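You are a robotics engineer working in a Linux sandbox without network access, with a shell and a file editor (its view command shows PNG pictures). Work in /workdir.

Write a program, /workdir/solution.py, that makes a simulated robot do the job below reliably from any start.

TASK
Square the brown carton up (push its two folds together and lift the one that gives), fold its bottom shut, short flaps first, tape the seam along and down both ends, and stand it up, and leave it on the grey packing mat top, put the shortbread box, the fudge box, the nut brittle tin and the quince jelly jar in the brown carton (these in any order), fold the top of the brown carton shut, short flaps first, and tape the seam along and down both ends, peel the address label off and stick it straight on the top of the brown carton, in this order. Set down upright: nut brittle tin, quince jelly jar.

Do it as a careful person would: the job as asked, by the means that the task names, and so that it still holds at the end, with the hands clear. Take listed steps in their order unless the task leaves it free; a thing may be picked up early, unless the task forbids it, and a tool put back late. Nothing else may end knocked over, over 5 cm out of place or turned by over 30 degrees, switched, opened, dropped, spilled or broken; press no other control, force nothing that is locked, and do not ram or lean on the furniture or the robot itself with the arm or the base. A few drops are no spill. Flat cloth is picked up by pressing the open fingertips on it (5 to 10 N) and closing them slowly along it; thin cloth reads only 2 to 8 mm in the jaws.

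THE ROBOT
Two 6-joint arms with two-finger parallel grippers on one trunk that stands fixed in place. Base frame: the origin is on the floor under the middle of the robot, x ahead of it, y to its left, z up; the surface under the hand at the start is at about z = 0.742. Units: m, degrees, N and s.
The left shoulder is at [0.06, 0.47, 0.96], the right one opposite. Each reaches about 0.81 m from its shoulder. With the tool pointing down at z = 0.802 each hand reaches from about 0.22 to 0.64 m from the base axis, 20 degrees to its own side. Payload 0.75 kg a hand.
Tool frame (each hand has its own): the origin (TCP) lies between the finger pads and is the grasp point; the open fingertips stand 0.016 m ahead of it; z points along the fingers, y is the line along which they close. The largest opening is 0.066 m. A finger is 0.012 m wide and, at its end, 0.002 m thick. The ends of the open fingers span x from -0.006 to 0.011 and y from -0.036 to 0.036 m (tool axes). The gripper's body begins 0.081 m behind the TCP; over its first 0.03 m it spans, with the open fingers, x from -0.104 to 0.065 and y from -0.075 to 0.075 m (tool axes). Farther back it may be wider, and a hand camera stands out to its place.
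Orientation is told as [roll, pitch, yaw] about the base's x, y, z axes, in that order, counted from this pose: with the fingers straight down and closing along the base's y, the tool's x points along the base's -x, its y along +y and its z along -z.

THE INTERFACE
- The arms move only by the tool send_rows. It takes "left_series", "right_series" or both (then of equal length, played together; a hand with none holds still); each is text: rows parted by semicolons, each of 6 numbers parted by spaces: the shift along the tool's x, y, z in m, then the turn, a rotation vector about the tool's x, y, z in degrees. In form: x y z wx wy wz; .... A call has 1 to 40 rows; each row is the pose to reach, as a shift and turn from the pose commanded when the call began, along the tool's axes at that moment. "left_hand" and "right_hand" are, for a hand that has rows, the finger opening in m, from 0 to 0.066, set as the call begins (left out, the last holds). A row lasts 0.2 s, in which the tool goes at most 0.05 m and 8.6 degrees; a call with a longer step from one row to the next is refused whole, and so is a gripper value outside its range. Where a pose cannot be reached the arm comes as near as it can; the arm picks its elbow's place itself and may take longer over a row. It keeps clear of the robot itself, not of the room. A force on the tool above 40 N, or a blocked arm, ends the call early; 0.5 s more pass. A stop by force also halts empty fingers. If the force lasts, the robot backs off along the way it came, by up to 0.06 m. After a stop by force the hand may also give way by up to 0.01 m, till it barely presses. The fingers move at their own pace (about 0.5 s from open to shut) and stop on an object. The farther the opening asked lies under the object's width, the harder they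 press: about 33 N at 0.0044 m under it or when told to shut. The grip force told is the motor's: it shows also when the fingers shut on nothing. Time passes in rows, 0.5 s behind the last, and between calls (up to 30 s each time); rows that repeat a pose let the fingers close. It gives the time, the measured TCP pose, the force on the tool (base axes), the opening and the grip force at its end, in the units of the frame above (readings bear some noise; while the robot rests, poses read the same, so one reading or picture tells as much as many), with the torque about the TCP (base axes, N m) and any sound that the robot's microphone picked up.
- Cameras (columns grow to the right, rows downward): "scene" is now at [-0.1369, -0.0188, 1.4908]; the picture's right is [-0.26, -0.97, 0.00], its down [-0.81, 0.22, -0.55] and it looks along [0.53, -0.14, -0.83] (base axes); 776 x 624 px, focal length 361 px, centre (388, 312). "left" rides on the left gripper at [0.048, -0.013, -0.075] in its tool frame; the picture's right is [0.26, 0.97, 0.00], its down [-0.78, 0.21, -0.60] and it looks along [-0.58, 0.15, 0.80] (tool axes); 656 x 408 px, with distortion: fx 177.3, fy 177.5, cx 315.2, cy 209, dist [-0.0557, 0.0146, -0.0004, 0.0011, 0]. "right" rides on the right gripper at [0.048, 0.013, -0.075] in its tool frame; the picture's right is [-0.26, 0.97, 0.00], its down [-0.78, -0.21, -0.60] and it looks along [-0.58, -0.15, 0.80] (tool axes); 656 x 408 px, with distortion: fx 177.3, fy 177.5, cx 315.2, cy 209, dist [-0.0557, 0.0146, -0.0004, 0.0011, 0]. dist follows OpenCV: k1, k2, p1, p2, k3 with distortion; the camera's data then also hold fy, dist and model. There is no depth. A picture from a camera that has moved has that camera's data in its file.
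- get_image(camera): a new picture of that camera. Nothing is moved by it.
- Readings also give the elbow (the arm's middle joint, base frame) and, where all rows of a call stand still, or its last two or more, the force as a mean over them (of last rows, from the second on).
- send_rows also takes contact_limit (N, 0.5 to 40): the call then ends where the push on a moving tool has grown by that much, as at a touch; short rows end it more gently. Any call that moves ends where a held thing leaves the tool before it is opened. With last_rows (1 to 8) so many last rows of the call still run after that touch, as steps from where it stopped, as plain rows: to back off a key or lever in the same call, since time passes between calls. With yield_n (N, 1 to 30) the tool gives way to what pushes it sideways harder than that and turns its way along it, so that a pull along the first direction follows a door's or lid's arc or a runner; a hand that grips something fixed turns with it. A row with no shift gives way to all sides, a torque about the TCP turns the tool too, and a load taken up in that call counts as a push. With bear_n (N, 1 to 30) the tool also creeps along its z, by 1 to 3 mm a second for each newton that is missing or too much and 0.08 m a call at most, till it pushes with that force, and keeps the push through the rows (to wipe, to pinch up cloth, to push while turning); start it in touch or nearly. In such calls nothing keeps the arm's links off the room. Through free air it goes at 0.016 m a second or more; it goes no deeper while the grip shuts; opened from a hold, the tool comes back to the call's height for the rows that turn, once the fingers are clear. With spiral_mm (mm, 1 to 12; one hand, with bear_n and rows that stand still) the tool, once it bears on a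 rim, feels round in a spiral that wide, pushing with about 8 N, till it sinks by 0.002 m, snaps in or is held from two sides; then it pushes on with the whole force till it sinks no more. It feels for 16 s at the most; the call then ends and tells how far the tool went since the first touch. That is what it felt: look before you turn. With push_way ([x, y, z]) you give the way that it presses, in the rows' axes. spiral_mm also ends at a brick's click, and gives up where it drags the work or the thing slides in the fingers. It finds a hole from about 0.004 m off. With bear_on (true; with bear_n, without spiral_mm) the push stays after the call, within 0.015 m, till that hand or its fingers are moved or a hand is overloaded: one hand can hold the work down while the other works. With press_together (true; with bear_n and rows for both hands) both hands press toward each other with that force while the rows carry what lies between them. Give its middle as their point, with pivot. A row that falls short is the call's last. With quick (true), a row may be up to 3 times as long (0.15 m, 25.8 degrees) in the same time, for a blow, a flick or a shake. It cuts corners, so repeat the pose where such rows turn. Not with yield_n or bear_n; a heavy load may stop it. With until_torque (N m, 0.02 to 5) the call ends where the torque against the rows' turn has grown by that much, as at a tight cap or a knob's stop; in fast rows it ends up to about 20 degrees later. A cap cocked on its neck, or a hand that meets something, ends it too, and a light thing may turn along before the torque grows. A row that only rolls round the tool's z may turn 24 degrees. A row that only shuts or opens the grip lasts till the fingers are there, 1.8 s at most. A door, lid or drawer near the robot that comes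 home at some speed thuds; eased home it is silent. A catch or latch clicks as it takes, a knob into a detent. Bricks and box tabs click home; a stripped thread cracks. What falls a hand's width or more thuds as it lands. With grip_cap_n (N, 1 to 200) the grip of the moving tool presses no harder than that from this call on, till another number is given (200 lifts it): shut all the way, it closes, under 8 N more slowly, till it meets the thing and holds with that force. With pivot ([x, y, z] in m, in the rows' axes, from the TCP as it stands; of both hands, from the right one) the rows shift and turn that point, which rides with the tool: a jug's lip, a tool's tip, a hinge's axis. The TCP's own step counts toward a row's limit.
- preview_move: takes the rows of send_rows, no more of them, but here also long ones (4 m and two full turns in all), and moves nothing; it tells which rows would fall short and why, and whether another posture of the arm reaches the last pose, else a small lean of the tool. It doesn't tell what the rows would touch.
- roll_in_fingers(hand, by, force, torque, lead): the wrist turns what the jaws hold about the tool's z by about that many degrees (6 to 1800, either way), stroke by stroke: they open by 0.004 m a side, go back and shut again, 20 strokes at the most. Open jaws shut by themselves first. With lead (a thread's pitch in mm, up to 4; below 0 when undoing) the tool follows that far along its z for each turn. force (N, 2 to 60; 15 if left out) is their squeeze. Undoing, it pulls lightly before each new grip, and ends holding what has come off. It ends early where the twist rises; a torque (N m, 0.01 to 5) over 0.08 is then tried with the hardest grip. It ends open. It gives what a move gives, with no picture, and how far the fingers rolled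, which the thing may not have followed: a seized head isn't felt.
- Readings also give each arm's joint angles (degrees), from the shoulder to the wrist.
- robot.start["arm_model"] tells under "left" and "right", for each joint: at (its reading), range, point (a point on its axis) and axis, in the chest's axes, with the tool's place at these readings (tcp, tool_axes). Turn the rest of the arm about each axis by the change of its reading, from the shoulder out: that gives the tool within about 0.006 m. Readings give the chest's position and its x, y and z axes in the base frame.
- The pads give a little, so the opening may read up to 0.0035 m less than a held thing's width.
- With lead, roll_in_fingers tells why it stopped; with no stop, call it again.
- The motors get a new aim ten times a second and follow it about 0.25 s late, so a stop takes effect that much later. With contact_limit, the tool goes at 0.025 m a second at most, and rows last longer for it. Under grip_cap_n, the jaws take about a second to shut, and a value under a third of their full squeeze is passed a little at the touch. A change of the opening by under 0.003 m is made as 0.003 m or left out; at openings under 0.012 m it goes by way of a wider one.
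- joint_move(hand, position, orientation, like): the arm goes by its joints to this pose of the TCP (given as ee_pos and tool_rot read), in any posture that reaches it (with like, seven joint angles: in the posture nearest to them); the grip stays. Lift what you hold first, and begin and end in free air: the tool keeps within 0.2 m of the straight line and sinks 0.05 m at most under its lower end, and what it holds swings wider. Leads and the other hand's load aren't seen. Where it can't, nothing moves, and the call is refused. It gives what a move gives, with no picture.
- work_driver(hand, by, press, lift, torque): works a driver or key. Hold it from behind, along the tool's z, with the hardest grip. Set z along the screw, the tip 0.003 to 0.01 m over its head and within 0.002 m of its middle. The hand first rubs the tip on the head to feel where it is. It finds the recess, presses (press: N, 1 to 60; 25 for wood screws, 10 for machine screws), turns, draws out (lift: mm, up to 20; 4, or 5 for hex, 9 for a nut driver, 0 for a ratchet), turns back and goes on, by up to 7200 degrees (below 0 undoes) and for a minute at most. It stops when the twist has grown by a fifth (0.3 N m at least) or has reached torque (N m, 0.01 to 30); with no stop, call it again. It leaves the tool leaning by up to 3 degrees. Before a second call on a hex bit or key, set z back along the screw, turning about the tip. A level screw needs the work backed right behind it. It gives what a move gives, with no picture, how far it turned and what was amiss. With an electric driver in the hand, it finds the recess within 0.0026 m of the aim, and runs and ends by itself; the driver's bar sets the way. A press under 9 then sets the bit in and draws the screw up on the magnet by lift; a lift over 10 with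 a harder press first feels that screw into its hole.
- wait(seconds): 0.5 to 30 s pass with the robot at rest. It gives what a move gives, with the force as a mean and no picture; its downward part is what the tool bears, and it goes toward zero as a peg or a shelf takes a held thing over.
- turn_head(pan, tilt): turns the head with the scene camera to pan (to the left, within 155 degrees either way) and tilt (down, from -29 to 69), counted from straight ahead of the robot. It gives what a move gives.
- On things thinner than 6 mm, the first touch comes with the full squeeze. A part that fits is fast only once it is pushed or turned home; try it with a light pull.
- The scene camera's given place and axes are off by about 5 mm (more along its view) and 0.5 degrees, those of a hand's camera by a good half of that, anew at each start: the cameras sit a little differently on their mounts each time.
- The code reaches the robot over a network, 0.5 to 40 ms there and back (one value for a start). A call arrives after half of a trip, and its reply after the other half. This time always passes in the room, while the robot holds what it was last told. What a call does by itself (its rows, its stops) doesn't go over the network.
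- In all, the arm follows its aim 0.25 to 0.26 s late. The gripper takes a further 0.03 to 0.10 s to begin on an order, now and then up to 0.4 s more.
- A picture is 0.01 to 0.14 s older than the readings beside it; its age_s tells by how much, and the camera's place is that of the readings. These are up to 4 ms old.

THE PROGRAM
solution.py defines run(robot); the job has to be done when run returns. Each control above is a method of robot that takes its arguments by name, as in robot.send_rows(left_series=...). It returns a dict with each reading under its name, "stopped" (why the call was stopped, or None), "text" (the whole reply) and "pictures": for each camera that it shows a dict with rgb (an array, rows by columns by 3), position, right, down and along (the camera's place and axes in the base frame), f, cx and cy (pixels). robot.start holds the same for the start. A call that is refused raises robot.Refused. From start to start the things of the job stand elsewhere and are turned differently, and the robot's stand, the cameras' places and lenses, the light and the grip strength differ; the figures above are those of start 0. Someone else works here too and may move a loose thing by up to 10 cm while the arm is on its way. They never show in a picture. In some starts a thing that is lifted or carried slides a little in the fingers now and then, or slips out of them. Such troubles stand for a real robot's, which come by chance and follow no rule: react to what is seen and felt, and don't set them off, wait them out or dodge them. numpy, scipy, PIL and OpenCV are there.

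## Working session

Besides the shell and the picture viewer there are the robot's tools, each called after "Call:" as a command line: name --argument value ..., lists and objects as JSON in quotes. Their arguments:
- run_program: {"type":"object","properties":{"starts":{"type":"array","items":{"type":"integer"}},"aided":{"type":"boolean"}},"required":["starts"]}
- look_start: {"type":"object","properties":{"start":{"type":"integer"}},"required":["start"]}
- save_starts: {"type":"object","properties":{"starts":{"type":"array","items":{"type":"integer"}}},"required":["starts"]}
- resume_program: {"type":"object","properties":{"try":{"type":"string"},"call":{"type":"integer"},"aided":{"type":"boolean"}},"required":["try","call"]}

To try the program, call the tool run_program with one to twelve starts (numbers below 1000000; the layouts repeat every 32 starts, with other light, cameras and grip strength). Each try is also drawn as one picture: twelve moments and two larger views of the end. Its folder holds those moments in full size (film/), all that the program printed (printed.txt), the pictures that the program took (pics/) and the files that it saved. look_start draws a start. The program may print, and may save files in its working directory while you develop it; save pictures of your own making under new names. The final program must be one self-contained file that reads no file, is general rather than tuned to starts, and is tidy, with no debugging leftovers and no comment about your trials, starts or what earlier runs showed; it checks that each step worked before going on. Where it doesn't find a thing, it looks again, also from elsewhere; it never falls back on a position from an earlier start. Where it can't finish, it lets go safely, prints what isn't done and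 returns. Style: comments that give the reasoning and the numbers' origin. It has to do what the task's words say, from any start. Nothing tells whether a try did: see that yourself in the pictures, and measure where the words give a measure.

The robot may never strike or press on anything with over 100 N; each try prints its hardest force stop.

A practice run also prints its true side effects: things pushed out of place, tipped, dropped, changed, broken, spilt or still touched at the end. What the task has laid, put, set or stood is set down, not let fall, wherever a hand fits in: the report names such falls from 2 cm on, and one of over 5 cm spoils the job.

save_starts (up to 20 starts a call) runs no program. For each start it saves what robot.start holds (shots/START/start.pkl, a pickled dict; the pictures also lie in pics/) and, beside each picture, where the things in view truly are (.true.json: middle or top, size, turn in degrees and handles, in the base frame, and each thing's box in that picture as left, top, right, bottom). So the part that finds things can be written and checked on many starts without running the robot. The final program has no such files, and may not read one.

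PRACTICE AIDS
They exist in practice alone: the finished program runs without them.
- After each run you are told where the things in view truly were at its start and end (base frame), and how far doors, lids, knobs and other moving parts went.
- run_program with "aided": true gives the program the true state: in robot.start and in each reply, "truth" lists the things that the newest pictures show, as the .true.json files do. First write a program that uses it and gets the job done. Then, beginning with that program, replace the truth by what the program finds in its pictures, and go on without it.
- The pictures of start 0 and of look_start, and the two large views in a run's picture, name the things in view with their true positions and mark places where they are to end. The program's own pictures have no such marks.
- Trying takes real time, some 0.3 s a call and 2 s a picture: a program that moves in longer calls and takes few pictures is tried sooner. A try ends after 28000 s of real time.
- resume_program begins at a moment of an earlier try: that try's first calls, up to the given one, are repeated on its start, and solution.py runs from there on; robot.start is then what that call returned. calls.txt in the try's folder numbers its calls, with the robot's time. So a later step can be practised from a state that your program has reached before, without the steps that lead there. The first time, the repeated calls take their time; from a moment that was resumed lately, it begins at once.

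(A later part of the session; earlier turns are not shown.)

```bash
cd /workdir && wc -l dev/*.py && cat dev/base.py
```

```text
   579 dev/base.py
   113 dev/carton.py
   140 dev/dbg.py
    57 dev/dbgrun.py
    41 dev/fake.py
   154 dev/find.py
   247 dev/main.py
   272 dev/pack.py
   292 dev/see.py
   979 dev/steps.py
   227 dev/thing.py
    13 dev/x1.py
    23 dev/x2.py
    21 dev/x3.py
    48 dev/x4.py
  3206 total
import math
import re
from collections import namedtuple
from copy import copy
from itertools import product

import cv2
import numpy as np
from scipy.optimize import least_squares, minimize
from scipy.spatial.distance import cdist
from scipy.spatial.transform import Rotation


# ---------------------------------------------------------------- geometry

def vec(*v):
    return np.array(v, float)


EX, EY, EZ = np.eye(3)
DOWN = np.diag([-1.0, 1.0, -1.0])  # the tool's axes at roll = pitch = yaw = 0


def unit(v):
    return np.asarray(v, float) / np.linalg.norm(v)


def cos(deg):
    return math.cos(math.radians(deg))


def sin(deg):
    return math.sin(math.radians(deg))


def wrap(deg, period=360.0):
    return (deg + period / 2) % period - period / 2


def rx(deg):
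    c, s = cos(deg), sin(deg)
    return np.array([[1, 0, 0], [0, c, -s], [0, s, c]])


def ry(deg):
    c, s = cos(deg), sin(deg)
    return np.array([[c, 0, s], [0, 1, 0], [-s, 0, c]])


def rz(deg):
    c, s = cos(deg), sin(deg)
    return np.array([[c, -s, 0], [s, c, 0], [0, 0, 1]])


def turn(rotvec):
    return Rotation.from_rotvec(rotvec, degrees=True).as_matrix()


def turn_between(Ra, Rb):
    """Rotation vector (degrees, in Ra's axes) that takes Ra to Rb."""
    return Rotation.from_matrix(Ra.T @ Rb).as_rotvec(degrees=True)


def from_rpy(rpy):
    return rz(rpy[2]) @ ry(rpy[1]) @ rx(rpy[0]) @ DOWN


def to_rpy(R):
    return Rotation.from_matrix(R @ DOWN).as_euler("xyz", degrees=True)


def heading(v):
    return math.degrees(math.atan2(v[1], v[0]))


def aim(azimuth, tilt, roll=0.0):
    """Tool axes with the fingers leaning `tilt` out of the vertical toward `azimuth`.

    At roll 0 the jaws close level and the tall camera bracket (tool -x) is on the upper side.
    """
    return rz(azimuth) @ ry(-tilt) @ DOWN @ rz(roll)


def flat(azimuth):
    return vec(cos(azimuth), sin(azimuth), 0)


def tool(pointing, closing, bracket):
    """Tool axes from the fingers' direction, the jaws' line and the side for the tall bracket."""
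    z = unit(pointing)
    x = unit(np.cross(closing, z))
    x = -x if x @ bracket > 0 else x
    return np.column_stack([x, np.cross(z, x), z])


def fingertip(y=0.0):
    """The end of a finger that stands `y` beside the tool's middle, in tool axes."""
    return vec(0.002, y, 0.016)


def edgewise(azimuth, tilt, side):
    """As aim(), with one finger under the other and the bracket to the left (side 1) or right."""
    return aim(azimuth, tilt, -90 * side)


def lower_tip(R, opening):
    return fingertip(-np.sign(R[2, 1]) * (opening / 2 + 0.002))


def put(point, R, part):
    """TCP pose that puts `part` (a point in tool axes) at `point`."""
    return np.asarray(point, float) - R @ part, R


def relative(frame, pose):
    return frame[1].T @ (pose[0] - frame[0]), frame[1].T @ pose[1]


def placed(frame, pose):
    return frame[0] + frame[1] @ pose[0], frame[1] @ pose[1]


def nudged(pose, by):
    """A pose shifted (m) and turned (degrees) along its own axes by six numbers."""
    return placed(pose, (by[:3], turn(by[3:])))


# ---------------------------------------------------------------- arm model
# Link lengths and joint ranges are those of robot.start["arm_model"].

HANDS = ("left", "right")
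SHOULDER = {"left": vec(0.06, 0.47, 0.96), "right": vec(0.06, -0.47, 0.96)}
SENSE = {"left": vec(-1, 1, 1, -1, 1, -1), "right": np.ones(6)}
UPPER_ARM, FOREARM, WRIST_TO_TCP = math.hypot(0.3, 0.06), 0.3, 0.2
ELBOW_KINK = math.degrees(math.atan2(0.06, 0.3))
JOINT_LOW, JOINT_HIGH = vec(-165, -100, 20, -165, -100, -165), vec(165, 70, 170, 165, 122, 165)


def links(hand, q):
    """Elbow, wrist and TCP positions and the tool's axes at the joint angles q."""
    q = q * SENSE[hand]
    elbow = SHOULDER[hand] + (rz(q[0]) @ ry(q[1] + ELBOW_KINK))[:, 2] * UPPER_ARM
    R = rz(q[0]) @ ry(q[1] + q[2])
    wrist = elbow + R[:, 2] * FOREARM
    R = R @ rz(q[3]) @ ry(q[4]) @ rz(q[5])
    return elbow, wrist, wrist + R[:, 2] * WRIST_TO_TCP, R


def solve_joints(hand, p, R, near=None):
    """Joint angles for a TCP pose, in the posture nearest to `near`; out of reach, the arm is stretched toward it."""
    d = p - R[:, 2] * WRIST_TO_TCP - SHOULDER[hand]
    c = min(1.0, (d @ d - UPPER_ARM ** 2 - FOREARM ** 2) / (2 * UPPER_ARM * FOREARM))
    bend = math.acos(c)
    lean = math.atan2(math.hypot(d[0], d[1]), d[2])
    lean -= math.atan2(FOREARM * math.sin(bend), UPPER_ARM + FOREARM * c)
    arm = [heading(d), math.degrees(lean) - ELBOW_KINK, math.degrees(bend) + ELBOW_KINK]
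    W = (rz(arm[0]) @ ry(arm[1] + arm[2])).T @ R
    pitch = math.degrees(math.acos(min(1.0, max(-1.0, W[2, 2]))))
    both = [vec(*arm, heading(s * W[:, 2]), s * pitch, heading([-s * W[2, 0], s * W[2, 1]])) * SENSE[hand]
            for s in (1, -1)]
    if near is None:
        return both[0]
    return min((near + wrap(q - near) for q in both), key=lambda q: np.abs(q - near).sum())


def joint_margin(q):
    return min((q - JOINT_LOW).min(), (JOINT_HIGH - q).min())


def overreach(hand, p, R):
    """How far (m) a pose lies beyond the stretched arm."""
    return np.linalg.norm(p - R[:, 2] * WRIST_TO_TCP - SHOULDER[hand]) - UPPER_ARM - FOREARM


def shoulder_load(hand, q):
    """The moment of the arm's own weight about the shoulder, in the gripper's weights times metres."""
    elbow, wrist, _, R = links(hand, q)
    return (1.6 * wrist + 0.1 * R[:, 2] + 1.2 * elbow - 2.8 * SHOULDER[hand]) @ flat(q[0] * SENSE[hand][0])


def joint_lag(hand, q, way):
    """How far (degrees) each joint rests from its command after it has moved `way` (-1 to 1).

    A soft joint sags with the weight that it bears and trails by its friction, which grows
    with that weight too. The factors are a least-squares fit to free moves of these arms.
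    """
    elbow, wrist, _, R = links(hand, q)
    a = q * SENSE[hand]
    pitch_axis = (rz(a[0]) @ ry(a[1] + a[2]) @ rz(a[3]))[:, 1]
    shoulder, moment = shoulder_load(hand, q), np.cross(EZ, 0.1 * R[:, 2])
    roll, pitch = moment @ unit(wrist - elbow) * SENSE[hand][3], moment @ pitch_axis
    sag = vec(0, 0.16 + 0.9 * shoulder, 0.53, 5.5 * roll, 2.9 * pitch - 0.07, 0.05)
    friction = vec(0.1, 0.22 + 0.62 * abs(shoulder), 0.5, 0.12 + 2.2 * abs(roll), 0.24, 0.16)
    return sag - friction * way


STIFFNESS = vec(86, 530, 454, 21, 74, 21)  # N m a radian, from how far the joints give under a push


def joint_give(hand, q, force, point):
    """How far (degrees) the joints' command must lead for `point` to push with `force`."""
    elbow, wrist, _, R = links(hand, q)
    a = q * SENSE[hand]
    forearm = rz(a[0]) @ ry(a[1] + a[2])
    axes = np.array([EZ, forearm[:, 1], forearm[:, 1], forearm[:, 2], (forearm @ rz(a[3]))[:, 1], R[:, 2]])
    levers = point - np.array([SHOULDER[hand], SHOULDER[hand], elbow, wrist, wrist, wrist])
    return np.degrees((np.cross(levers, force) * axes).sum(axis=1) / STIFFNESS) * SENSE[hand]


# ---------------------------------------------------------------- choosing routes

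TABLE, MAT = 0.740, 0.741
PLATE_EDGE, PLATE_TOP = 0.18, 0.83  # the robot's own base plate
# Outline of the gripper in tool axes: its rail, the hand camera, the tall bracket, the fingers' roots.
GRIPPER = np.array(
    [(x, y, z) for z in (-0.081, -0.111) for x in (-0.018, 0.018) for y in np.linspace(-0.075, 0.075, 7)]
    + [(x, y, z) for y in (-0.025, 0.025) for x, z in
       ((0.065, -0.075), (0.065, -0.1), (0.04, -0.075), (-0.045, -0.115), (-0.075, -0.112), (-0.104, -0.102), (-0.112, -0.13))])


def outline(p, R):
    return p + GRIPPER @ R.T


def outside(*beyond):
    """Distance from a solid, given how far a point lies beyond each of its sides."""
    beyond = np.array(beyond)
    return np.linalg.norm(np.maximum(beyond, 0), axis=0) + np.minimum(beyond.max(axis=0), 0)


# An obstacle is a function that gives the distance of points from it.
def table(points):
    return np.minimum(points[:, 2] - TABLE, outside(points[:, 0] - PLATE_EDGE, points[:, 2] - PLATE_TOP))


def other_hand(*poses):
    cloud = np.vstack([outline(*pose) for pose in poses])
    return lambda points: cdist(points, cloud).min(axis=1) - 0.025


def clearance(poses, obstacles):
    """Room (m) around the gripper and around the wrist's motors, a ball of 0.06."""
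    points = np.vstack([outline(*pose) for pose in poses])
    wrists = np.array([p - R[:, 2] * WRIST_TO_TCP for p, R in poses])
    return min(min(solid(points).min(), solid(wrists).min() - 0.06) for solid in (table, *obstacles))


def fingers(opening):
    """Their outline: wedges that widen by 17 degrees outward and by 13 and 24 to their sides."""
    return np.array([(x, side * (opening / 2 + 0.003 + 0.3 * back), 0.016 - back) for back in np.arange(0, 0.08, 0.015)
                     for x in (-0.006 - 0.23 * back, 0.002, 0.011 + 0.44 * back) for side in (1, -1)])


def finger_room(poses, opening, obstacles):
    wedges = fingers(opening)
    points = np.vstack([p + wedges @ R.T for p, R in poses])
    return min((solid(points).min() for solid in obstacles), default=1)


def rate_route(hand, poses, obstacles=(), least=-180.0, untouched=()):
    """How much room a route leaves (degrees in the joints, mm around the gripper), and its first posture.

    The fingers may go near the obstacles, since they work on them, but not near what is to stay `untouched`.
    """
    best = (least, None)
    poses = [pose[:2] for pose in poses]
    if any(overreach(hand, *pose) > 0 for pose in poses):
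        return best
    poses = poses[:1] + [pose for a, b in zip(poses, poses[1:]) for pose in between(a, b, steps_between(a, b, 0.05, 12))]
    room = 1000 * min(clearance(poses, obstacles), finger_room(poses, 0.06, untouched))
    q = solve_joints(hand, *poses[0])
    for first in (q, wrap(q * vec(1, 1, 1, 1, -1, 1) + vec(0, 0, 0, 180, 0, 180))):
        margin, last = room, first
        for pose in poses:
            q = solve_joints(hand, *pose, last)
            # Near its straight posture the wrist would have to whirl round: no more than 35 degrees a step.
            margin = min(margin, joint_margin(q), 35 - np.abs(q - last).max(), abs(q[4]) - 4 if q[4] * last[4] > 0 else -2.5)
            if margin <= best[0]:
                break
            last = q
        else:
            best = (margin, first)
    return best


Plan = namedtuple("Plan", "route posture option room")


def choose(hand, route, options, obstacles=(), enough=10, least=-3, untouched=()):
    """The plan for the first option whose route leaves enough room, else for the roomiest."""
    best = (-180.0, None, None)
    for option in options:
        margin, q = rate_route(hand, route(*option), obstacles, best[0], untouched)
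        if margin > best[0]:
            best = (margin, option, q)
        if margin >= enough:
            break
    note("choose", hand, route.__name__, best, route, obstacles)
    if best[0] < least:
        raise NoWay("the %s hand has no way to %s" % (hand, route.__name__.replace("_", " ")))
    return Plan(route(*best[1]), best[2], best[1], best[0])


# ---------------------------------------------------------------- moving

NO_PUSH = np.zeros((2, 3))


def pushing(pose, force, part=fingertip()):
    """A pose at which `part` of the tool pushes with `force` (N, base axes)."""
    return pose[0], pose[1], np.array([pose[1].T @ force, part])


class Stuck(Exception):
    """A step did not work."""


class NoWay(Stuck):
    """There is no route for a step, so nothing has moved."""


class Arm:
    """What is wanted of one arm (goal) and what the robot was last told (command)."""

    def __init__(self, hand):
        self.hand = hand
        self.goal = self.command = self.q = None
        self.push = NO_PUSH
        self.way = np.zeros(6)    # the way in which each joint last moved
        self.trim = np.zeros(3)   # what the lag model misses at this place
        self.error = np.zeros(9)  # true minus read: six joint angles and the shoulder's place

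    def truly(self, pose, q):
        """The true pose of something on the hand, from its read pose and the read joints."""
        p, R = placed(links(self.hand, q + self.error[:6])[2:], relative(links(self.hand, q)[2:], pose))
        return p + self.error[6:], R

    def joints_for(self, p, R, near):
        return solve_joints(self.hand, p - self.error[6:], R, near) - self.error[:6]

    def row(self, p, R, push=NO_PUSH):
        """Take the next goal; return the command that brings the soft arm there.

        With `push` (a force and a point, in tool axes) it also leans on what it touches there.
        """
        q = self.joints_for(p + self.trim, R, self.q)
        if joint_margin(q) < -12 or overreach(self.hand, p, R) > 0.02:
            raise Stuck("the %s hand cannot reach %s %s" % (self.hand, np.round(p, 3), q.round()))
        q = q.clip(np.minimum(JOINT_LOW, self.q), np.maximum(JOINT_HIGH, self.q))
        self.goal, self.push = (p, R), push
        self.way = np.clip(self.way + (q - self.q) / 0.15, -1, 1)
        self.q = q
        lead = joint_give(self.hand, q, R @ push[0], p + R @ push[1])
        return links(self.hand, q + lead - joint_lag(self.hand, q, self.way))[2:]


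class Body:
    """Both arms, and what is known of the table. Poses are (position, axes); None keeps what is there."""

    def __init__(self, robot):
        self.robot = robot
        self.now = robot.start
        self.arm = {hand: Arm(hand) for hand in HANDS}
        self.holding = None  # the thing that a hand carries, as it stood before
        self.mount = {camera: np.zeros(6) for camera in ("scene", *HANDS)}  # each camera's error of place and aim
        self.mat = None  # the mat's x, y and turn
        self.carton = None
        self.expected = None  # the carton as the step in hand will leave it
        self.things = {}  # what else stands on the table, by name
        self.packed = {}  # the goods in the carton, and the slot of each
        self.gun_home = None
        self.pinch = None  # how the left hand holds the label, from the peeling till it lies on the lid
        self.label_laid = False
        self.mishaps = 0  # since the last progress
        self.take_over(HANDS)

    def around(self, *but):
        """All obstacles except the carton and the things named. The instruction card stands 0.33 beyond the mat's middle."""
        def card(points):
            return outside(self.mat[0] + 0.31 - points[:, 0], points[:, 2] - 1.0)
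        return [card] + [thing for name, thing in self.things.items() if name not in but]

    def choose(self, hand, route, options, also=(), **limits):
        return choose(hand, route, options, [*self.around(), *also], untouched=self.around(), **limits)

    def take_over(self, hands):
        """After a stop the robot holds the measured pose: go on from there."""
        for hand in hands:
            arm = self.arm[hand]
            arm.q, arm.way, arm.trim = self.joints(hand), np.zeros(6), np.zeros(3)
            arm.command = arm.row(*self.pose(hand))

    def pose(self, hand):
        read = vec(*self.now[hand + "_ee_pos"]), from_rpy(self.now[hand + "_tool_rot"])
        return self.arm[hand].truly(read, self.joints(hand))

    def goal(self, hand):
        return self.arm[hand].goal

    def joints(self, hand):
        return np.delete(self.now[hand + "_joint angles"], 2)

    def where(self, hand, part):
        p, R = self.pose(hand)
        return p + R @ part

    def lag(self, hand):
        """Measured minus wanted position: what the hand touches pushes it this way."""
        return self.pose(hand)[0] - self.goal(hand)[0]

    def opening(self, hand):
        return self.now[hand + "_opening"]

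    def send(self, goals, jaws, options, stumbles=3):
        """Play equally long lists of goals; False if a touch that was asked for ended them."""
        rows, source = {hand: [] for hand in goals}, []
        last = {hand: self.arm[hand].command for hand in goals}
        for index, poses in enumerate(zip(*goals.values())):
            new = {hand: self.arm[hand].row(*pose) for hand, pose in zip(goals, poses)}
            parts = max(steps_between(last[hand], new[hand], 0.048, 8.3) for hand in goals)
            for hand in goals:
                rows[hand] += between(last[hand], new[hand], parts)
            source += [index] * parts
            last = new
        for first in range(0, len(source), 40):
            call = {hand + "_hand": float(width) for hand, width in jaws.items()}
            for hand in goals:
                p0, R0 = self.arm[hand].command
                chunk = rows[hand][first:first + 40]
                call[hand + "_series"] = ";".join(
                    " ".join("%.6f" % v for v in (*(R0.T @ (p - p0)), *turn_between(R0, R))) for p, R in chunk)
                self.arm[hand].command = chunk[-1]
            self.now = self.robot.send_rows(**call, **options)
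            # A row that falls a little short, or a thing that only brushed both fingers, is no reason to give up.
            stumble = re.search(r"out of reach.*?row (\d+)", self.now["text"])
            if not self.holding and "left the tool" in (self.now["stopped"] or ""):
                stumble = re.search(r"row (\d+)", self.now["stopped"])
            if stumble or self.now["stopped"]:
                self.take_over(goals)
                if not stumble:
                    if "contact_limit" in options and "left the tool" not in self.now["stopped"]:
                        return False
                    raise Stuck(self.now["stopped"])
                if not stumbles:
                    raise Stuck("a move keeps falling short")
                reached = source[min(first + int(stumble[1]), len(source) - 1)]
                return self.send({hand: goals[hand][reached:] for hand in goals}, jaws, options, stumbles - 1)
        return True

    def move_both(self, waypoints, jaws=None, step=0.035, swing=6.5, **options):
        """Straight lines through waypoints ({hand: pose}), the hands in step with each other."""
        jaws = jaws or {}
        at = {hand: self.goal(hand) for hand in HANDS if hand in jaws or any(hand in w for w in waypoints)}
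        goals = {hand: [] for hand in at}
        for waypoint in waypoints:
            to = {}
            for hand, (p0, R0) in at.items():
                p, R = waypoint.get(hand, (None, None))[:2]
                to[hand] = (p0 if p is None else np.asarray(p, float), R0 if R is None else R)
            pushes = {hand: (waypoint[hand][2:] or (NO_PUSH,))[0] if hand in waypoint else self.arm[hand].push for hand in at}
            parts = max(max(steps_between(at[hand], to[hand], step, swing),
                            math.ceil(np.linalg.norm(pushes[hand][0] - self.arm[hand].push[0]) / 2)) for hand in at)
            for hand in at:
                ramp = np.linspace(self.arm[hand].push, pushes[hand], parts + 1)[1:]
                goals[hand] += [(*pose, push) for pose, push in zip(between(at[hand], to[hand], parts), ramp)]
                self.arm[hand].push = pushes[hand]
            at = to
        return self.send(goals, jaws, options)

    def move(self, hand, *poses, jaws=None, **options):
        return self.move_both([{hand: pose} for pose in poses], None if jaws is None else {hand: jaws}, **options)

    def shift(self, hand, by, **options):
        return self.move(hand, (self.goal(hand)[0] + by, None), **options)

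    def grip(self, hand, width, **options):
        return self.move(hand, (None, None), (None, None), jaws=width, **options)

    def settle(self, *hands, within=0.0015):
        """In free air: trim away the last millimetres between reading and goal."""
        for _ in range(3):
            off = [hand for hand in hands if np.linalg.norm(self.lag(hand)) > within]
            if not off:
                return
            for hand in off:
                self.arm[hand].trim = np.clip(self.arm[hand].trim - 0.8 * self.lag(hand), -0.022, 0.022)
            self.move_both([{hand: (None, None) for hand in off}])

    def jump(self, hand, p, R, like=None):
        """Go by the joints. This also makes the robot's command exactly known again."""
        arm = self.arm[hand]
        q = arm.joints_for(p, R, arm.q if like is None else like)
        if joint_margin(q) < -12 or overreach(hand, p, R) > 0.02:
            raise Stuck("the %s hand cannot reach %s %s" % (hand, np.round(p, 3), q.round()))
        solids = [table, other_hand(*[self.goal(other) for other in HANDS if other != hand])]
        solids += [*self.around(), self.carton] if self.carton else []
        shape = np.vstack([fingers(self.opening(hand)), GRIPPER, 0.06 * np.vstack([np.eye(3), -np.eye(3)]) - WRIST_TO_TCP * EZ])

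        def sweep(way):
            return [arm.truly(links(hand, at)[2:], at) for a, b in zip([arm.q] + way, way) for at in np.linspace(a, b, 25)]

        def shortfall(way):
            """A way should leave 30 mm of room; near its ends it may be as tight as they are."""
            points = np.array([p + shape @ R.T for p, R in sweep(way)])
            room = np.min([solid(points.reshape(-1, 3)).reshape(points.shape[:2]).min(axis=1) for solid in solids], axis=0)
            ends = [room[end] + np.linalg.norm(points[:, 0] - points[end, 0], axis=1) / 5 for end in (0, -1)]
            return (np.minimum(np.minimum(*ends) - 0.006, 0.03) - room).clip(0).max()

        # Where the direct way sweeps close to something, or is refused, go by way of postures with the wrist raised.
        ways = [[q]] + [[np.maximum(at - vec(0, back, back / 3, 0, 0, 0), JOINT_LOW) for at in stops] + [q]
                        for stops in ([(arm.q + q) / 2], [arm.q, q]) for back in (10, 25, 40)]
        ways.sort(key=shortfall)
        note('jump', hand, len(ways[0]), shortfall([q]), shortfall(ways[0]))
        if not any(all(self.by_joints(hand, posture) for posture in way) for way in ways[:3]):
            arm.trim = np.zeros(3)
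            self.move(hand, *sweep(min(ways, key=shortfall)))
            self.take_over([hand])
            self.move(hand, (p, R))

    def begin(self, hand, plan):
        self.jump(hand, *plan.route[0][:2], like=plan.posture)

    def by_joints(self, hand, q):
        p, R = links(hand, q)[2:]
        try:
            self.now = self.robot.joint_move(hand=hand, position=p.tolist(), orientation=to_rpy(R).tolist(),
                                             like=np.insert(q, 2, 0.0).tolist())
        except self.robot.Refused as e:
            note("refused", hand, self.arm[hand].q.round(), q.round(), str(e)[:300])
            return False
        arm = self.arm[hand]
        arm.goal, arm.command = arm.truly((p, R), q), (p, R)
        arm.q, arm.way, arm.trim, arm.push = q, np.zeros(6), np.zeros(3), NO_PUSH
        if self.now["stopped"]:
            self.take_over([hand])
            if self.holding or "left the tool" not in self.now["stopped"]:
                raise Stuck(self.now["stopped"])
        return not self.now["stopped"]

    def force(self, hand):
        return vec(*self.now[hand + "_wrist_force"])

    def press(self, hand, way, most, give=0.009):
        """Creep along `way` until the hand stays `give` behind or bears 18 N; False if nothing is met.

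        Friction alone leaves a hand up to 5 mm behind and shows as up to 12 N, so less proves nothing.
        """
        for _ in range(math.ceil(most / 0.004)):
            self.shift(hand, 0.004 * way)
            if -self.lag(hand) @ way > give or -self.force(hand) @ way > 18:
                return True
        return False

    def glide(self, hand, by, step=0.005):
        """Move level in short steps, trimming the height after each: good to about a millimetre."""
        parts = math.ceil(np.linalg.norm(by) / step)
        for part in range(parts):
            self.shift(hand, by / parts)
            note('glide', np.round(self.lag(hand) * 1000, 1))
            if part:
                self.arm[hand].trim = self.arm[hand].trim - 0.6 * self.lag(hand)[2] * EZ

    def wait(self, seconds):
        self.now = self.robot.wait(seconds=seconds)

    def picture(self, camera):
        return self.robot.get_image(camera=camera)["pictures"][camera]


def steps_between(a, b, step, swing):
    return max(1, math.ceil(max(np.linalg.norm(b[0] - a[0]) / step,
                                np.linalg.norm(turn_between(a[1], b[1])) / swing)))


def between(a, b, parts):
    w = turn_between(a[1], b[1])
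    return [(a[0] + (b[0] - a[0]) * t, a[1] @ turn(w * t)) for t in np.arange(1, parts + 1) / parts]
```

```bash
cd /workdir && sed -n 1,470p dev/steps.py
```

```text
# ---------------------------------------------------------------- looking

def see_carton(b, *others):
    """Find the carton, as it is believed to stand or as one of `others`. If need be search wider, then with the head turned.

    Of a true fit about a quarter of the edges show, of a false one an eighth.
    """
    guesses, fits = [b.carton] + [other for other in others if other is not b.carton], []
    wide = {"reach": 0.17, "turns": range(-90, 91, 7), "skews": range(-60, 61, 15)}
    for pan, search in ((None, {}), (None, wide), (-20, wide)):
        view = look(b, pan=pan)
        fits.append(find_carton(view, b.mat, guesses, **search))
        note('carton', b, view, guesses, *fits[-1])
        if fits[-1][1] > 0.19:
            break
    carton, shown = max(fits, key=lambda fit: fit[1])
    if shown < 0.13:
        raise Stuck("the carton is not to be made out")
    b.carton = carton
    return carton


def see_things(b, *names):
    """Find these things on the table, if need be with the head turned. What stays hidden is taken to be where it was last seen."""
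    missing = list(names)
    for pan in (None, 15, -25):
        view = look(b, pan=pan)
        view.hide(vertices(*b.carton.boards()), 0)
        for name in list(missing):
            taken = [thing for thing in b.things.values() if thing.name not in missing]
            thing, score = find_thing(view, b.mat, blank(name), taken, b.things.get(name))
            note('thing', b, view, thing, score)
            if score > 0.5:
                b.things[name] = thing
                missing.remove(name)
        if not missing:
            return


def whereabouts(b, name):
    if name not in b.things:
        see_things(b, name)
    if name not in b.things:
        raise Stuck("the %s is not to be seen" % name)
    return b.things[name]


def recheck(b, hand, thing, share=1.0):
    """The thing as the hand close to it sees it: someone may have moved it meanwhile.

    From here 0.3 and more of a thing's edges show (0.18 of the gun's), and chance gives less. One that
    keeps falling short although the head sees it there may lie on its side, and is given the benefit of the doubt.
    """
    view = look(b, hand)
    found, shown = refine_thing(Edges(view), thing, 0.009)
    note('recheck', b, view, found, shown)
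    if shown < share * (0.12 if b.mishaps > 1 else 0.15 if isinstance(thing, Gun) else 0.27):
        del b.things[thing.name]
        raise Stuck("the %s is not where it was" % thing.name)
    b.things[thing.name] = found
    return found


# ---------------------------------------------------------------- common moves

def raised(pose, by):
    return pose[0] + by * EZ, pose[1]


def backed(pose, by):
    return pose[0] - by * pose[1][:, 2], pose[1]


def park(b, *hands):
    for hand in hands:
        if np.linalg.norm(b.goal(hand)[0] - PARK[hand][0]) > 0.05:
            b.jump(hand, *PARK[hand], like=solve_joints(hand, *PARK[hand]))


def back_off(b, hand):
    """Back the way the fingers point, then up and toward the hand's own side."""
    pose = b.pose(hand)
    b.take_over([hand])
    for by, step in ((0.01 * EZ, 0.015), (0.1 * EZ + 0.04 * unit(SHOULDER[hand] - pose[0]), 0.035)):
        p, R = backed(pose, 0.04)
        try:
            b.move(hand, (p + by + unit(SHOULDER[hand] - p) * max(0, 1.5 * overreach(hand, p + by, R)), R), step=step)
        except Stuck as trouble:
            print("While backing off: %s." % trouble)


def withdraw(b):
    """After a step that went wrong: set down what is held, let go, back off and park. The label stays in the hand."""
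    b.take_over(HANDS)
    if isinstance(b.holding, Gun) and b.opening("right") > 0.015:
        lay_gun(b)
    carried, b.holding = b.holding, None
    for hand in HANDS[::-1]:
        if np.linalg.norm(b.goal(hand)[0] - PARK[hand][0]) > 0.05:
            if carried and grips(b, hand, carried):
                b.shift(hand, (TABLE + 0.025 - b.goal(hand)[0][2]) * EZ, step=0.01, contact_limit=12)
            if hand == "right" or not b.pinch:
                b.grip(hand, min(0.066, b.opening(hand) + 0.012))
            back_off(b, hand)
    park(b, *HANDS)


def grips(b, hand, thing):
    return abs(b.opening(hand) - thing.size[1] + 0.002) < 0.006 or FAKE


def still_there(b):
    """The arms hide much of the carton, so it is only looked for where it was."""
    view = look(b)
    seen, shown = find_carton(view, b.mat, [b.carton])
    note('carton', b, view, [b.carton], seen, shown)
    return shown > 0.12 and seen.is_near(b.carton, 0.012, 6)


def take_positions(b, plans, expected):
    """Bring the hands to their routes' starts and see that the carton is still there. Gives the routes side by side.

    If this keeps failing although the look with the arms parked finds it there, that look is trusted.
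    """
    for hand, plan in plans.items():
        b.begin(hand, plan)
    if b.mishaps < 3 and not still_there(b):
        raise Stuck("the carton is not where it was")
    b.expected = expected
    return [dict(zip(plans, poses)) for poses in zip(*[plan.route for plan in plans.values()])]


def finish(b):
    """Park, and see whether the carton is as expected or still as before."""
    before, b.carton = b.carton, b.expected
    park(b, *HANDS)
    b.expected = see_carton(b, before)


def turning(start, end, gap=0.0):
    """Poses of the carton from one rest to another, just clear of the mat in between."""
    poses = [end.but(centre=p, R=R) for p, R in between((start.centre, start.R), (end.centre, end.R), 9)]
    return [pose.but(centre=pose.centre + (MAT + gap - pose.lowest()) * EZ) for pose in poses]


# ---------------------------------------------------------------- choosing the carton's place for a step

def supposing(b, carton):
    trial = copy(b)
    trial.carton = carton
    return trial


def gap_to(thing, cartons):
    points = np.vstack([thing.rim() + share * thing.size[2] * EZ for share in (0.1, 0.55, 1)])
    return min(carton(points).min() for carton in cartons)


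def places(b, carton, x, y, yaws):
    """Places on the mat for the carton, the nearest to (x, y) and the first yaw first."""
    grid = [at for at in product(x + np.arange(-0.04, 0.07, 0.02), y + np.arange(-0.15, 0.07, 0.03), yaws)
            if at[0] > b.mat[0] - 0.065 and abs(at[1] - b.mat[1]) < 0.15]
    return [carton.moved(*at) for at in sorted(grid, key=lambda at: np.linalg.norm((at - vec(x, y, yaws[0])) * (1.3, 1, 0.003)))]


def best_place(b, options, *planners):
    """The first of these places that leaves the steps room to spare, else the roomiest. Goods in the way are moved."""
    def room_at(place, things):
        # The carton may stay as close to a thing as it is now.
        for gap, poses in ((0.015, [place]), (0.004, turning(b.carton, place)[1::2])):
            if any(gap_to(thing, poses) < min(gap, gap_to(thing, [b.carton]) - 0.002) for thing in things.values()):
                return -math.inf
        trial = supposing(b, place)
        trial.things = things
        try:
            return min(plan.room for planner in planners for plan in planner(trial).values())
        except NoWay:
            return -math.inf

    def roomiest(things):
        best = (-math.inf, None)
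        for place in options:
            best = max(best, (room_at(place, things), place), key=lambda option: option[0])
            if best[0] > 3:
                break
        note('place', b, planners, options, best)
        return best

    room, place = roomiest(b.things)
    if room < 0:
        fixtures = {name: thing for name, thing in b.things.items() if name not in GOODS}
        most, wanted = roomiest(fixtures)

        def harmless(thing):
            return room_at(wanted, {**fixtures, thing.name: thing}) > min(most, 3) - 1

        for name in GOODS if most > room + 2 else ():
            if name in b.things and not harmless(b.things[name]):
                move_aside(b, b.things[name], harmless)
                room, place = roomiest(b.things)
    if place is None:
        raise NoWay("there is no place from which to go on with the carton")
    return place


# ---------------------------------------------------------------- putting the carton up

def plan_drag(b, target):
    """The carton turns only while it slides, 6 degrees in about 30 mm, so it is shuffled to and fro on its way."""
    carton, angle = b.carton, wrap(target.yaw - b.carton.yaw)
    way = between((carton.centre, carton.R), (target.centre, target.R), 1 + round(abs(angle) / 6))
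    way[:-1] = [(p + 0.015 * (-1) ** leg * EX, R) for leg, (p, R) in enumerate(way[:-1])]

    def drag_the_carton(tilt, near, turned):
        spot = carton.centre + carton.R @ vec(0.01, 0.004, near)
        start = put(spot, aim(heading(spot - SHOULDER["right"]) + turned - angle / 2, tilt), fingertip())
        poses = [start] + [placed(frame, relative((carton.centre, carton.R), start)) for frame in way]
        return [raised(start, 0.12), raised(start, 0.012), start, *[pushing(pose, -9 * EZ) for pose in poses], raised(poses[-1], 0.01), raised(poses[-1], 0.1)]
    return {"right": b.choose("right", drag_the_carton, product((15, 28, 40), (0, 0.04), (0, 20, -20)))}


def drag_flat(b, target):
    """Slide the flat carton under the open right hand's fingertips: they hold better on it than it does on the mat."""
    route = take_positions(b, plan_drag(b, target), target)
    b.move_both(route[1:2], {"right": 0.066})
    b.settle("right")
    b.move_both(route[2:-2], step=0.008, swing=2.5); show(b, 'dragged')
    b.move_both(route[-2:])
    finish(b)


def feel_mat(b, hand, point, R, tip):
    """The height at which this fingertip reads when it is on the mat beside `point`."""
    b.move(hand, put((*point[:2], MAT + 0.015), R, tip))
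    b.move(hand, put((*point[:2], MAT), R, tip), step=0.005)
    if not b.press(hand, -EZ, 0.03):
        raise Stuck("the %s hand does not find the mat" % hand)
    return b.where(hand, tip)[2]


def ledge_of(carton):
    """A long flap is 4 mm longer than the short one that lies on it, which leaves a ledge."""
    return carton.corner(0) + carton.R @ vec(0.11, 0, HINGE[0] + FLAP)


def under_fold(carton, angle, turned, lowest, floor=MAT, out=0.0):
    """The right hand's lower finger under the right fold, with the short wall there raised by `angle`.

    Card hardly slides on a steep finger, so the fold keeps its place near the tip until the wall lies against the finger.
    """
    along, near = carton.R[:, 0], carton.R[:, 2]
    swing, tilt = turned + min(angle, 60) / 3, np.interp(angle, (0, 40), (lowest, 75))
    slope = max(angle, math.degrees(math.atan2(cos(tilt), sin(tilt) * sin(swing))))
    overlap = np.interp(angle, (0, 35, 65), (0.013, 0.016, 0.025))
    point = carton.corner(1) + 0.03 * near + along * (SHORT * cos(angle) - overlap * cos(slope) + BOARD * sin(angle) + out)
    point[2] = floor + max(0.0015, SHORT * sin(angle) - overlap * sin(slope) + BOARD * max(0, -cos(angle)))
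    R = edgewise(heading(-near) + swing, tilt, 1)
    return put(point, R, lower_tip(R, 0.06))


def opened(carton, skew=90.0):
    """The lying carton with its walls raised."""
    return carton.but(skew=skew, centre=carton.corner(0) + carton.R @ (LONG * EX + SHORT * flat(skew)) / 2)


def plan_lifting(b, carton):
    def lift_the_fold(lowest, turned):
        start = under_fold(carton, 0, turned, lowest, out=0.03)
        return [raised(start, 0.12), start] + [under_fold(carton, angle, turned, lowest) for angle in range(5, 136, 10)]
    return b.choose("right", lift_the_fold, product((58, 52, 45), (62, 55, 48)), enough=7)


def widest(b, carton):
    """How far the walls can go over before they meet a thing, or their stop at 135 degrees."""
    return next((angle for angle in range(135, 114, -3)
                 if all(gap_to(thing, [opened(carton, angle)]) > 0.005 for thing in b.things.values())), 114)


def plan_opening(b):
    carton, near = b.carton, b.carton.R[:, 2]

    def rising_flaps(points):
        return outside((points - ledge_of(carton)) @ near - 0.002, points[:, 2] - MAT - SHORT - 0.01)

    def pin_the_ledge(turned, tilt):
        R = edgewise(heading(-near) + turned, tilt, -1)
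        return [put(ledge_of(carton) + near * out + z * EZ, R, lower_tip(R, 0)) for out, z in ((0.05, 0.16), (0.045, 0.04), (0.02, -0.002), (0, -0.002))]

    # Finding the ledge pushes the carton a centimetre away and turns it by 4 degrees.
    pushed = carton.moved(*(carton.centre - 0.012 * near + 0.004 * carton.R[:, 0])[:2], carton.yaw - 4)
    lifting = plan_lifting(b, pushed)
    return {"right": lifting._replace(room=min(lifting.room, (widest(b, pushed) - 124) / 2)),
            "left": b.choose("left", pin_the_ledge, product((0, -10, -20), (48, 45, 52)), [rising_flaps], enough=7)}


def pin_lower_layer(b, plan):
    """The left fingertips come to press on the lower long flap."""
    R = take_positions(b, {"left": plan}, opened(b.carton))[0]["left"][1]
    carton, tip = b.carton, lower_tip(R, 0)
    b.grip("left", 0.0)
    mat = feel_mat(b, "left", ledge_of(carton) + 0.02 * carton.R[:, 2], R, tip)
    # The fingertip glides in between the two layers' heights, so that the upper layer stops it over the ledge.
    height = 0.0075
    for _ in range(4):
        ledge, near = ledge_of(carton), carton.R[:, 2]
        b.move("left", put((*(ledge + 0.03 * near)[:2], mat + height), R, tip), step=0.01)
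        b.glide("left", -0.042 * near)
        b.move("left", pushing(put((*(ledge - 0.015 * near)[:2], mat), R, tip), -14 * EZ, tip), step=0.005)
        level = b.where("left", tip)[2] - mat
        log('mat', mat, 'ledge', level); show(b, 'pin')
        if FAKE or 0.001 < level < 0.006:
            return
        height += 0.002 if level < 0.001 else -0.002
        b.move("left", put((*(ledge - 0.012 * near)[:2], mat + 0.025), R, tip))
        b.shift("left", 0.04 * near)
        carton = see_carton(b)
    raise Stuck("the left fingertip does not come to rest on the ledge")


def open_flat(b):
    """Hold the lower layer down, lift the right fold and push it over toward the left one.

    The creases spring back by 45 degrees, and the less the longer they are held, so the walls go well past square.
    """
    pin = plan_opening(b)["left"]
    pin_lower_layer(b, pin)
    carton = see_carton(b)
    plan = plan_lifting(b, carton)
    p, R = plan.route[1]
    b.begin("right", plan)
    b.grip("right", 0.06)
    floor = feel_mat(b, "right", p + R @ lower_tip(R, 0.06), R, lower_tip(R, 0.06))

    def lift(angles, step, out=0.0):
        b.move("right", *[under_fold(carton, angle, *plan.option[::-1], floor, out) for angle in angles], step=step)

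    lift([0], 0.005, 0.03)
    lift([0], 0.005); show(b, 'under %.4f' % floor)
    lift([5, 10], 0.005); show(b, 'th10')
    lift([20], 0.006); show(b, 'th20')
    lift([30, 40], 0.006); show(b, 'th40')
    b.expected = b.carton = opened(carton, max(40, carton.skew))
    if see_carton(b, carton).is_near(b.expected, 0.025, 10):
        carton = b.carton
        for _ in range(3):
            lift(range(50, 111, 10), 0.012); show(b, 'th110')
            for angle in range(114, widest(b, carton) + 1, 3):
                lift([angle], 0.012)
                if np.linalg.norm(b.force("right")) > 24:  # short of the stop it takes 6 to 8 N, and friction shows as up to 15
                    break
            show(b, 'th%d of %d' % (angle, widest(b, carton)))
            b.wait(10 if angle > 130 else 25); show(b, 'held')
            lift(range(110, 59, -10), 0.02); show(b, 'back')
            b.expected = b.carton = opened(carton, 85)
            if see_carton(b).skew > 80:
                break
    else:
        lift(range(30, -1, -10), 0.02); show(b, 'back')
        b.expected = opened(carton, 10)
    b.move("left", (None, None), raised(backed(b.goal("left"), 0.02), 0.005), *pin.route[1::-1])
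    b.move("right", backed(b.goal("right"), 0.05), raised(backed(b.goal("right"), 0.05), 0.12))
    finish(b)


def flap_grip(carton, i, swing, side, offset, bend=0.0):
    """Jaws on flap i, bent outward by `bend`; the fingers cross its edge `swing` off square."""
    hinge, way, normal = carton.flap(i, carton.flaps[i] - bend)
    edge = carton.wall(i)[1]
    return hinge + way * (FLAP - 0.02) + edge * offset, tool(edge * sin(swing) - way * cos(swing), normal, edge * side)


def plan_carry(b, target, flaps, hands=("right", "left")):
    """One hand pinches one of these flaps and brings the carton to `target`.

    It slides only on a shut end: open flaps would fold under it.
    """
    carton = b.carton
    lift = 0 if carton.upright and carton.flaps[4] > 45 else 0.008
    way = turning(carton, target, lift)

    def carry_the_carton(i, swing, side, bend):
        # A flap springs back from 20 degrees outward, which spares the wrist; the carton's weight bends it by 5.
        offset = 0.3 * (carton.centre - carton.wall(i)[0]) @ carton.wall(i)[1] * 2
        start, end = (flap_grip(pose, i, swing, side, offset, angle) for pose, angle in ((carton, bend), (target, 0 if lift else bend)))
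        astride, free = (flap_grip(pose, i, swing, side, offset)[0] for pose in (carton, target))
        return ([raised(backed((astride, start[1]), 0.06), 0.04), backed((astride, start[1]), 0.05), (astride, start[1]), start]
                + [flap_grip(pose, i, swing, side, offset, max(5, bend - 5 * k) if lift else bend) for k, pose in enumerate(way)]
                + [end, (free, end[1]), backed((free, end[1]), 0.07)])

    options = [(i, swing, side, bend) for swing, bend, side, i in product((0, 15, -15, 25, -25), (0, 20), (1, -1), flaps)
               if carton(outline(*flap_grip(carton, i, swing, side, 0, bend))).min() > 0.008]
    for hand in hands:
        try:
            return {hand: b.choose(hand, carry_the_carton, options, least=-3 if lift else 4)}
        except NoWay:
            if hand == hands[-1]:
                raise


def carry(b, target, plans):
    (hand,) = plans
    route = take_positions(b, plans, target)
    b.move_both(route[1:3], {hand: 0.05}); show(b, 'astride')
    b.move_both(route[3:4] * 3, {hand: 0.0}, step=0.01); show(b, 'grip')
    if b.opening(hand) < 0.001 and not FAKE:
        raise Stuck("the %s hand missed the flap" % hand)
    b.move_both(route[4:-3], step=0.02, swing=4); show(b, 'over')
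    b.move_both(route[-3:-2], step=0.005); show(b, 'down')
    b.move_both(route[-2:-1] * 3, {hand: 0.04}, step=0.01)
    b.move_both(route[-1:])
    finish(b)


def slide(b, target, flaps=range(4)):
    """Bring the standing carton to a place by a pinched flap, in stages where the wrist cannot do it in one."""
    for done in range(5):
        if target is b.carton or done and b.carton.is_near(target, 0.012, 5):
            return
        for stage in turning(b.carton, b.carton.moved(*target.centre[:2], target.yaw))[::-3]:
            try:
                plans = plan_carry(b, stage, flaps)
                break
            except NoWay:
                continue
        else:
            return
        carry(b, stage, plans)


# ---------------------------------------------------------------- folding an end shut

def on_flap(carton, i, angle, R, out=0.0):
    """The fingertips on flap i at this angle, pushing unless they stay `out`; they slide toward the hinge so as not to go deep."""
    hinge, way, normal = carton.flap(i, angle)
    lever, bend = np.interp(angle, (0, 90, 135), (0.058, 0.055, 0.045)), angle - carton.flaps[i]
    # What a hinge resists with (N m), as felt: stiff at first, most of all a long one that was never bent, then yielding.
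    bends, torques = ((0, 25, 100), (0, 0.13, 0.27)) if i % 2 else ((0, 16 if abs(carton.flaps[i]) < 20 else 60), (0, 0.42))
    torque = 0 if out else np.interp(bend, bends, torques)
    return pushing(put(hinge + way * lever + normal * (0.005 + out), R, fingertip()), -normal * torque / lever)


def plan_short_folds(b):
    """Both at once, so that the carton stays put, and as far in as the goods allow: they spring back by 45 per cent.

    With both ends open the carton shears unless the fingertips hold on the flaps, for which they must lie within 12 degrees of level.
    """
    carton, plans = b.carton, {}
    tilts = (72, 55, 55, 42) if b.packed else (82, 82, 82, 52)
    for hand in HANDS:
        i = carton.side_of((1, 3), hand)
        first = carton.flaps[i]

        def fold_a_short_flap(last, turned, roll):
            def at(angle, out=0.0):
                R = aim(heading(-carton.wall(i)[2]) + turned, np.interp(angle, (-55, 0, 42, 80, 120), (*tilts, last)), roll)
                return on_flap(carton, i, angle, R, out)
            away = backed(at(first, 0.012), 0.04)
            return ([raised(away, 0.06), away, at(first, 0.012)] + [at(angle) for angle in np.linspace(first, 134, 11)]
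                    + [at(75, 0.005), raised(backed(at(75), 0.05), 0.03)])
        others = [other_hand(*[pose[:2] for pose in plans["left"].route[-4:]])] if plans else []
        plans[hand] = b.choose(hand, fold_a_short_flap, product((30, 40), (0, 12, -12) if b.packed else (0,), (180, 0)), [carton.folded(135, 1, 3), *others], enough=8)
    return plans


def fold_short_flaps(b):
    route = take_positions(b, plan_short_folds(b), b.carton.folded(75, 1, 3))
    b.move_both(route[1:3], {hand: 0.04 for hand in HANDS}); show(b, 'beside')
    b.move_both(route[3:9], step=0.008); show(b, 'half')
```

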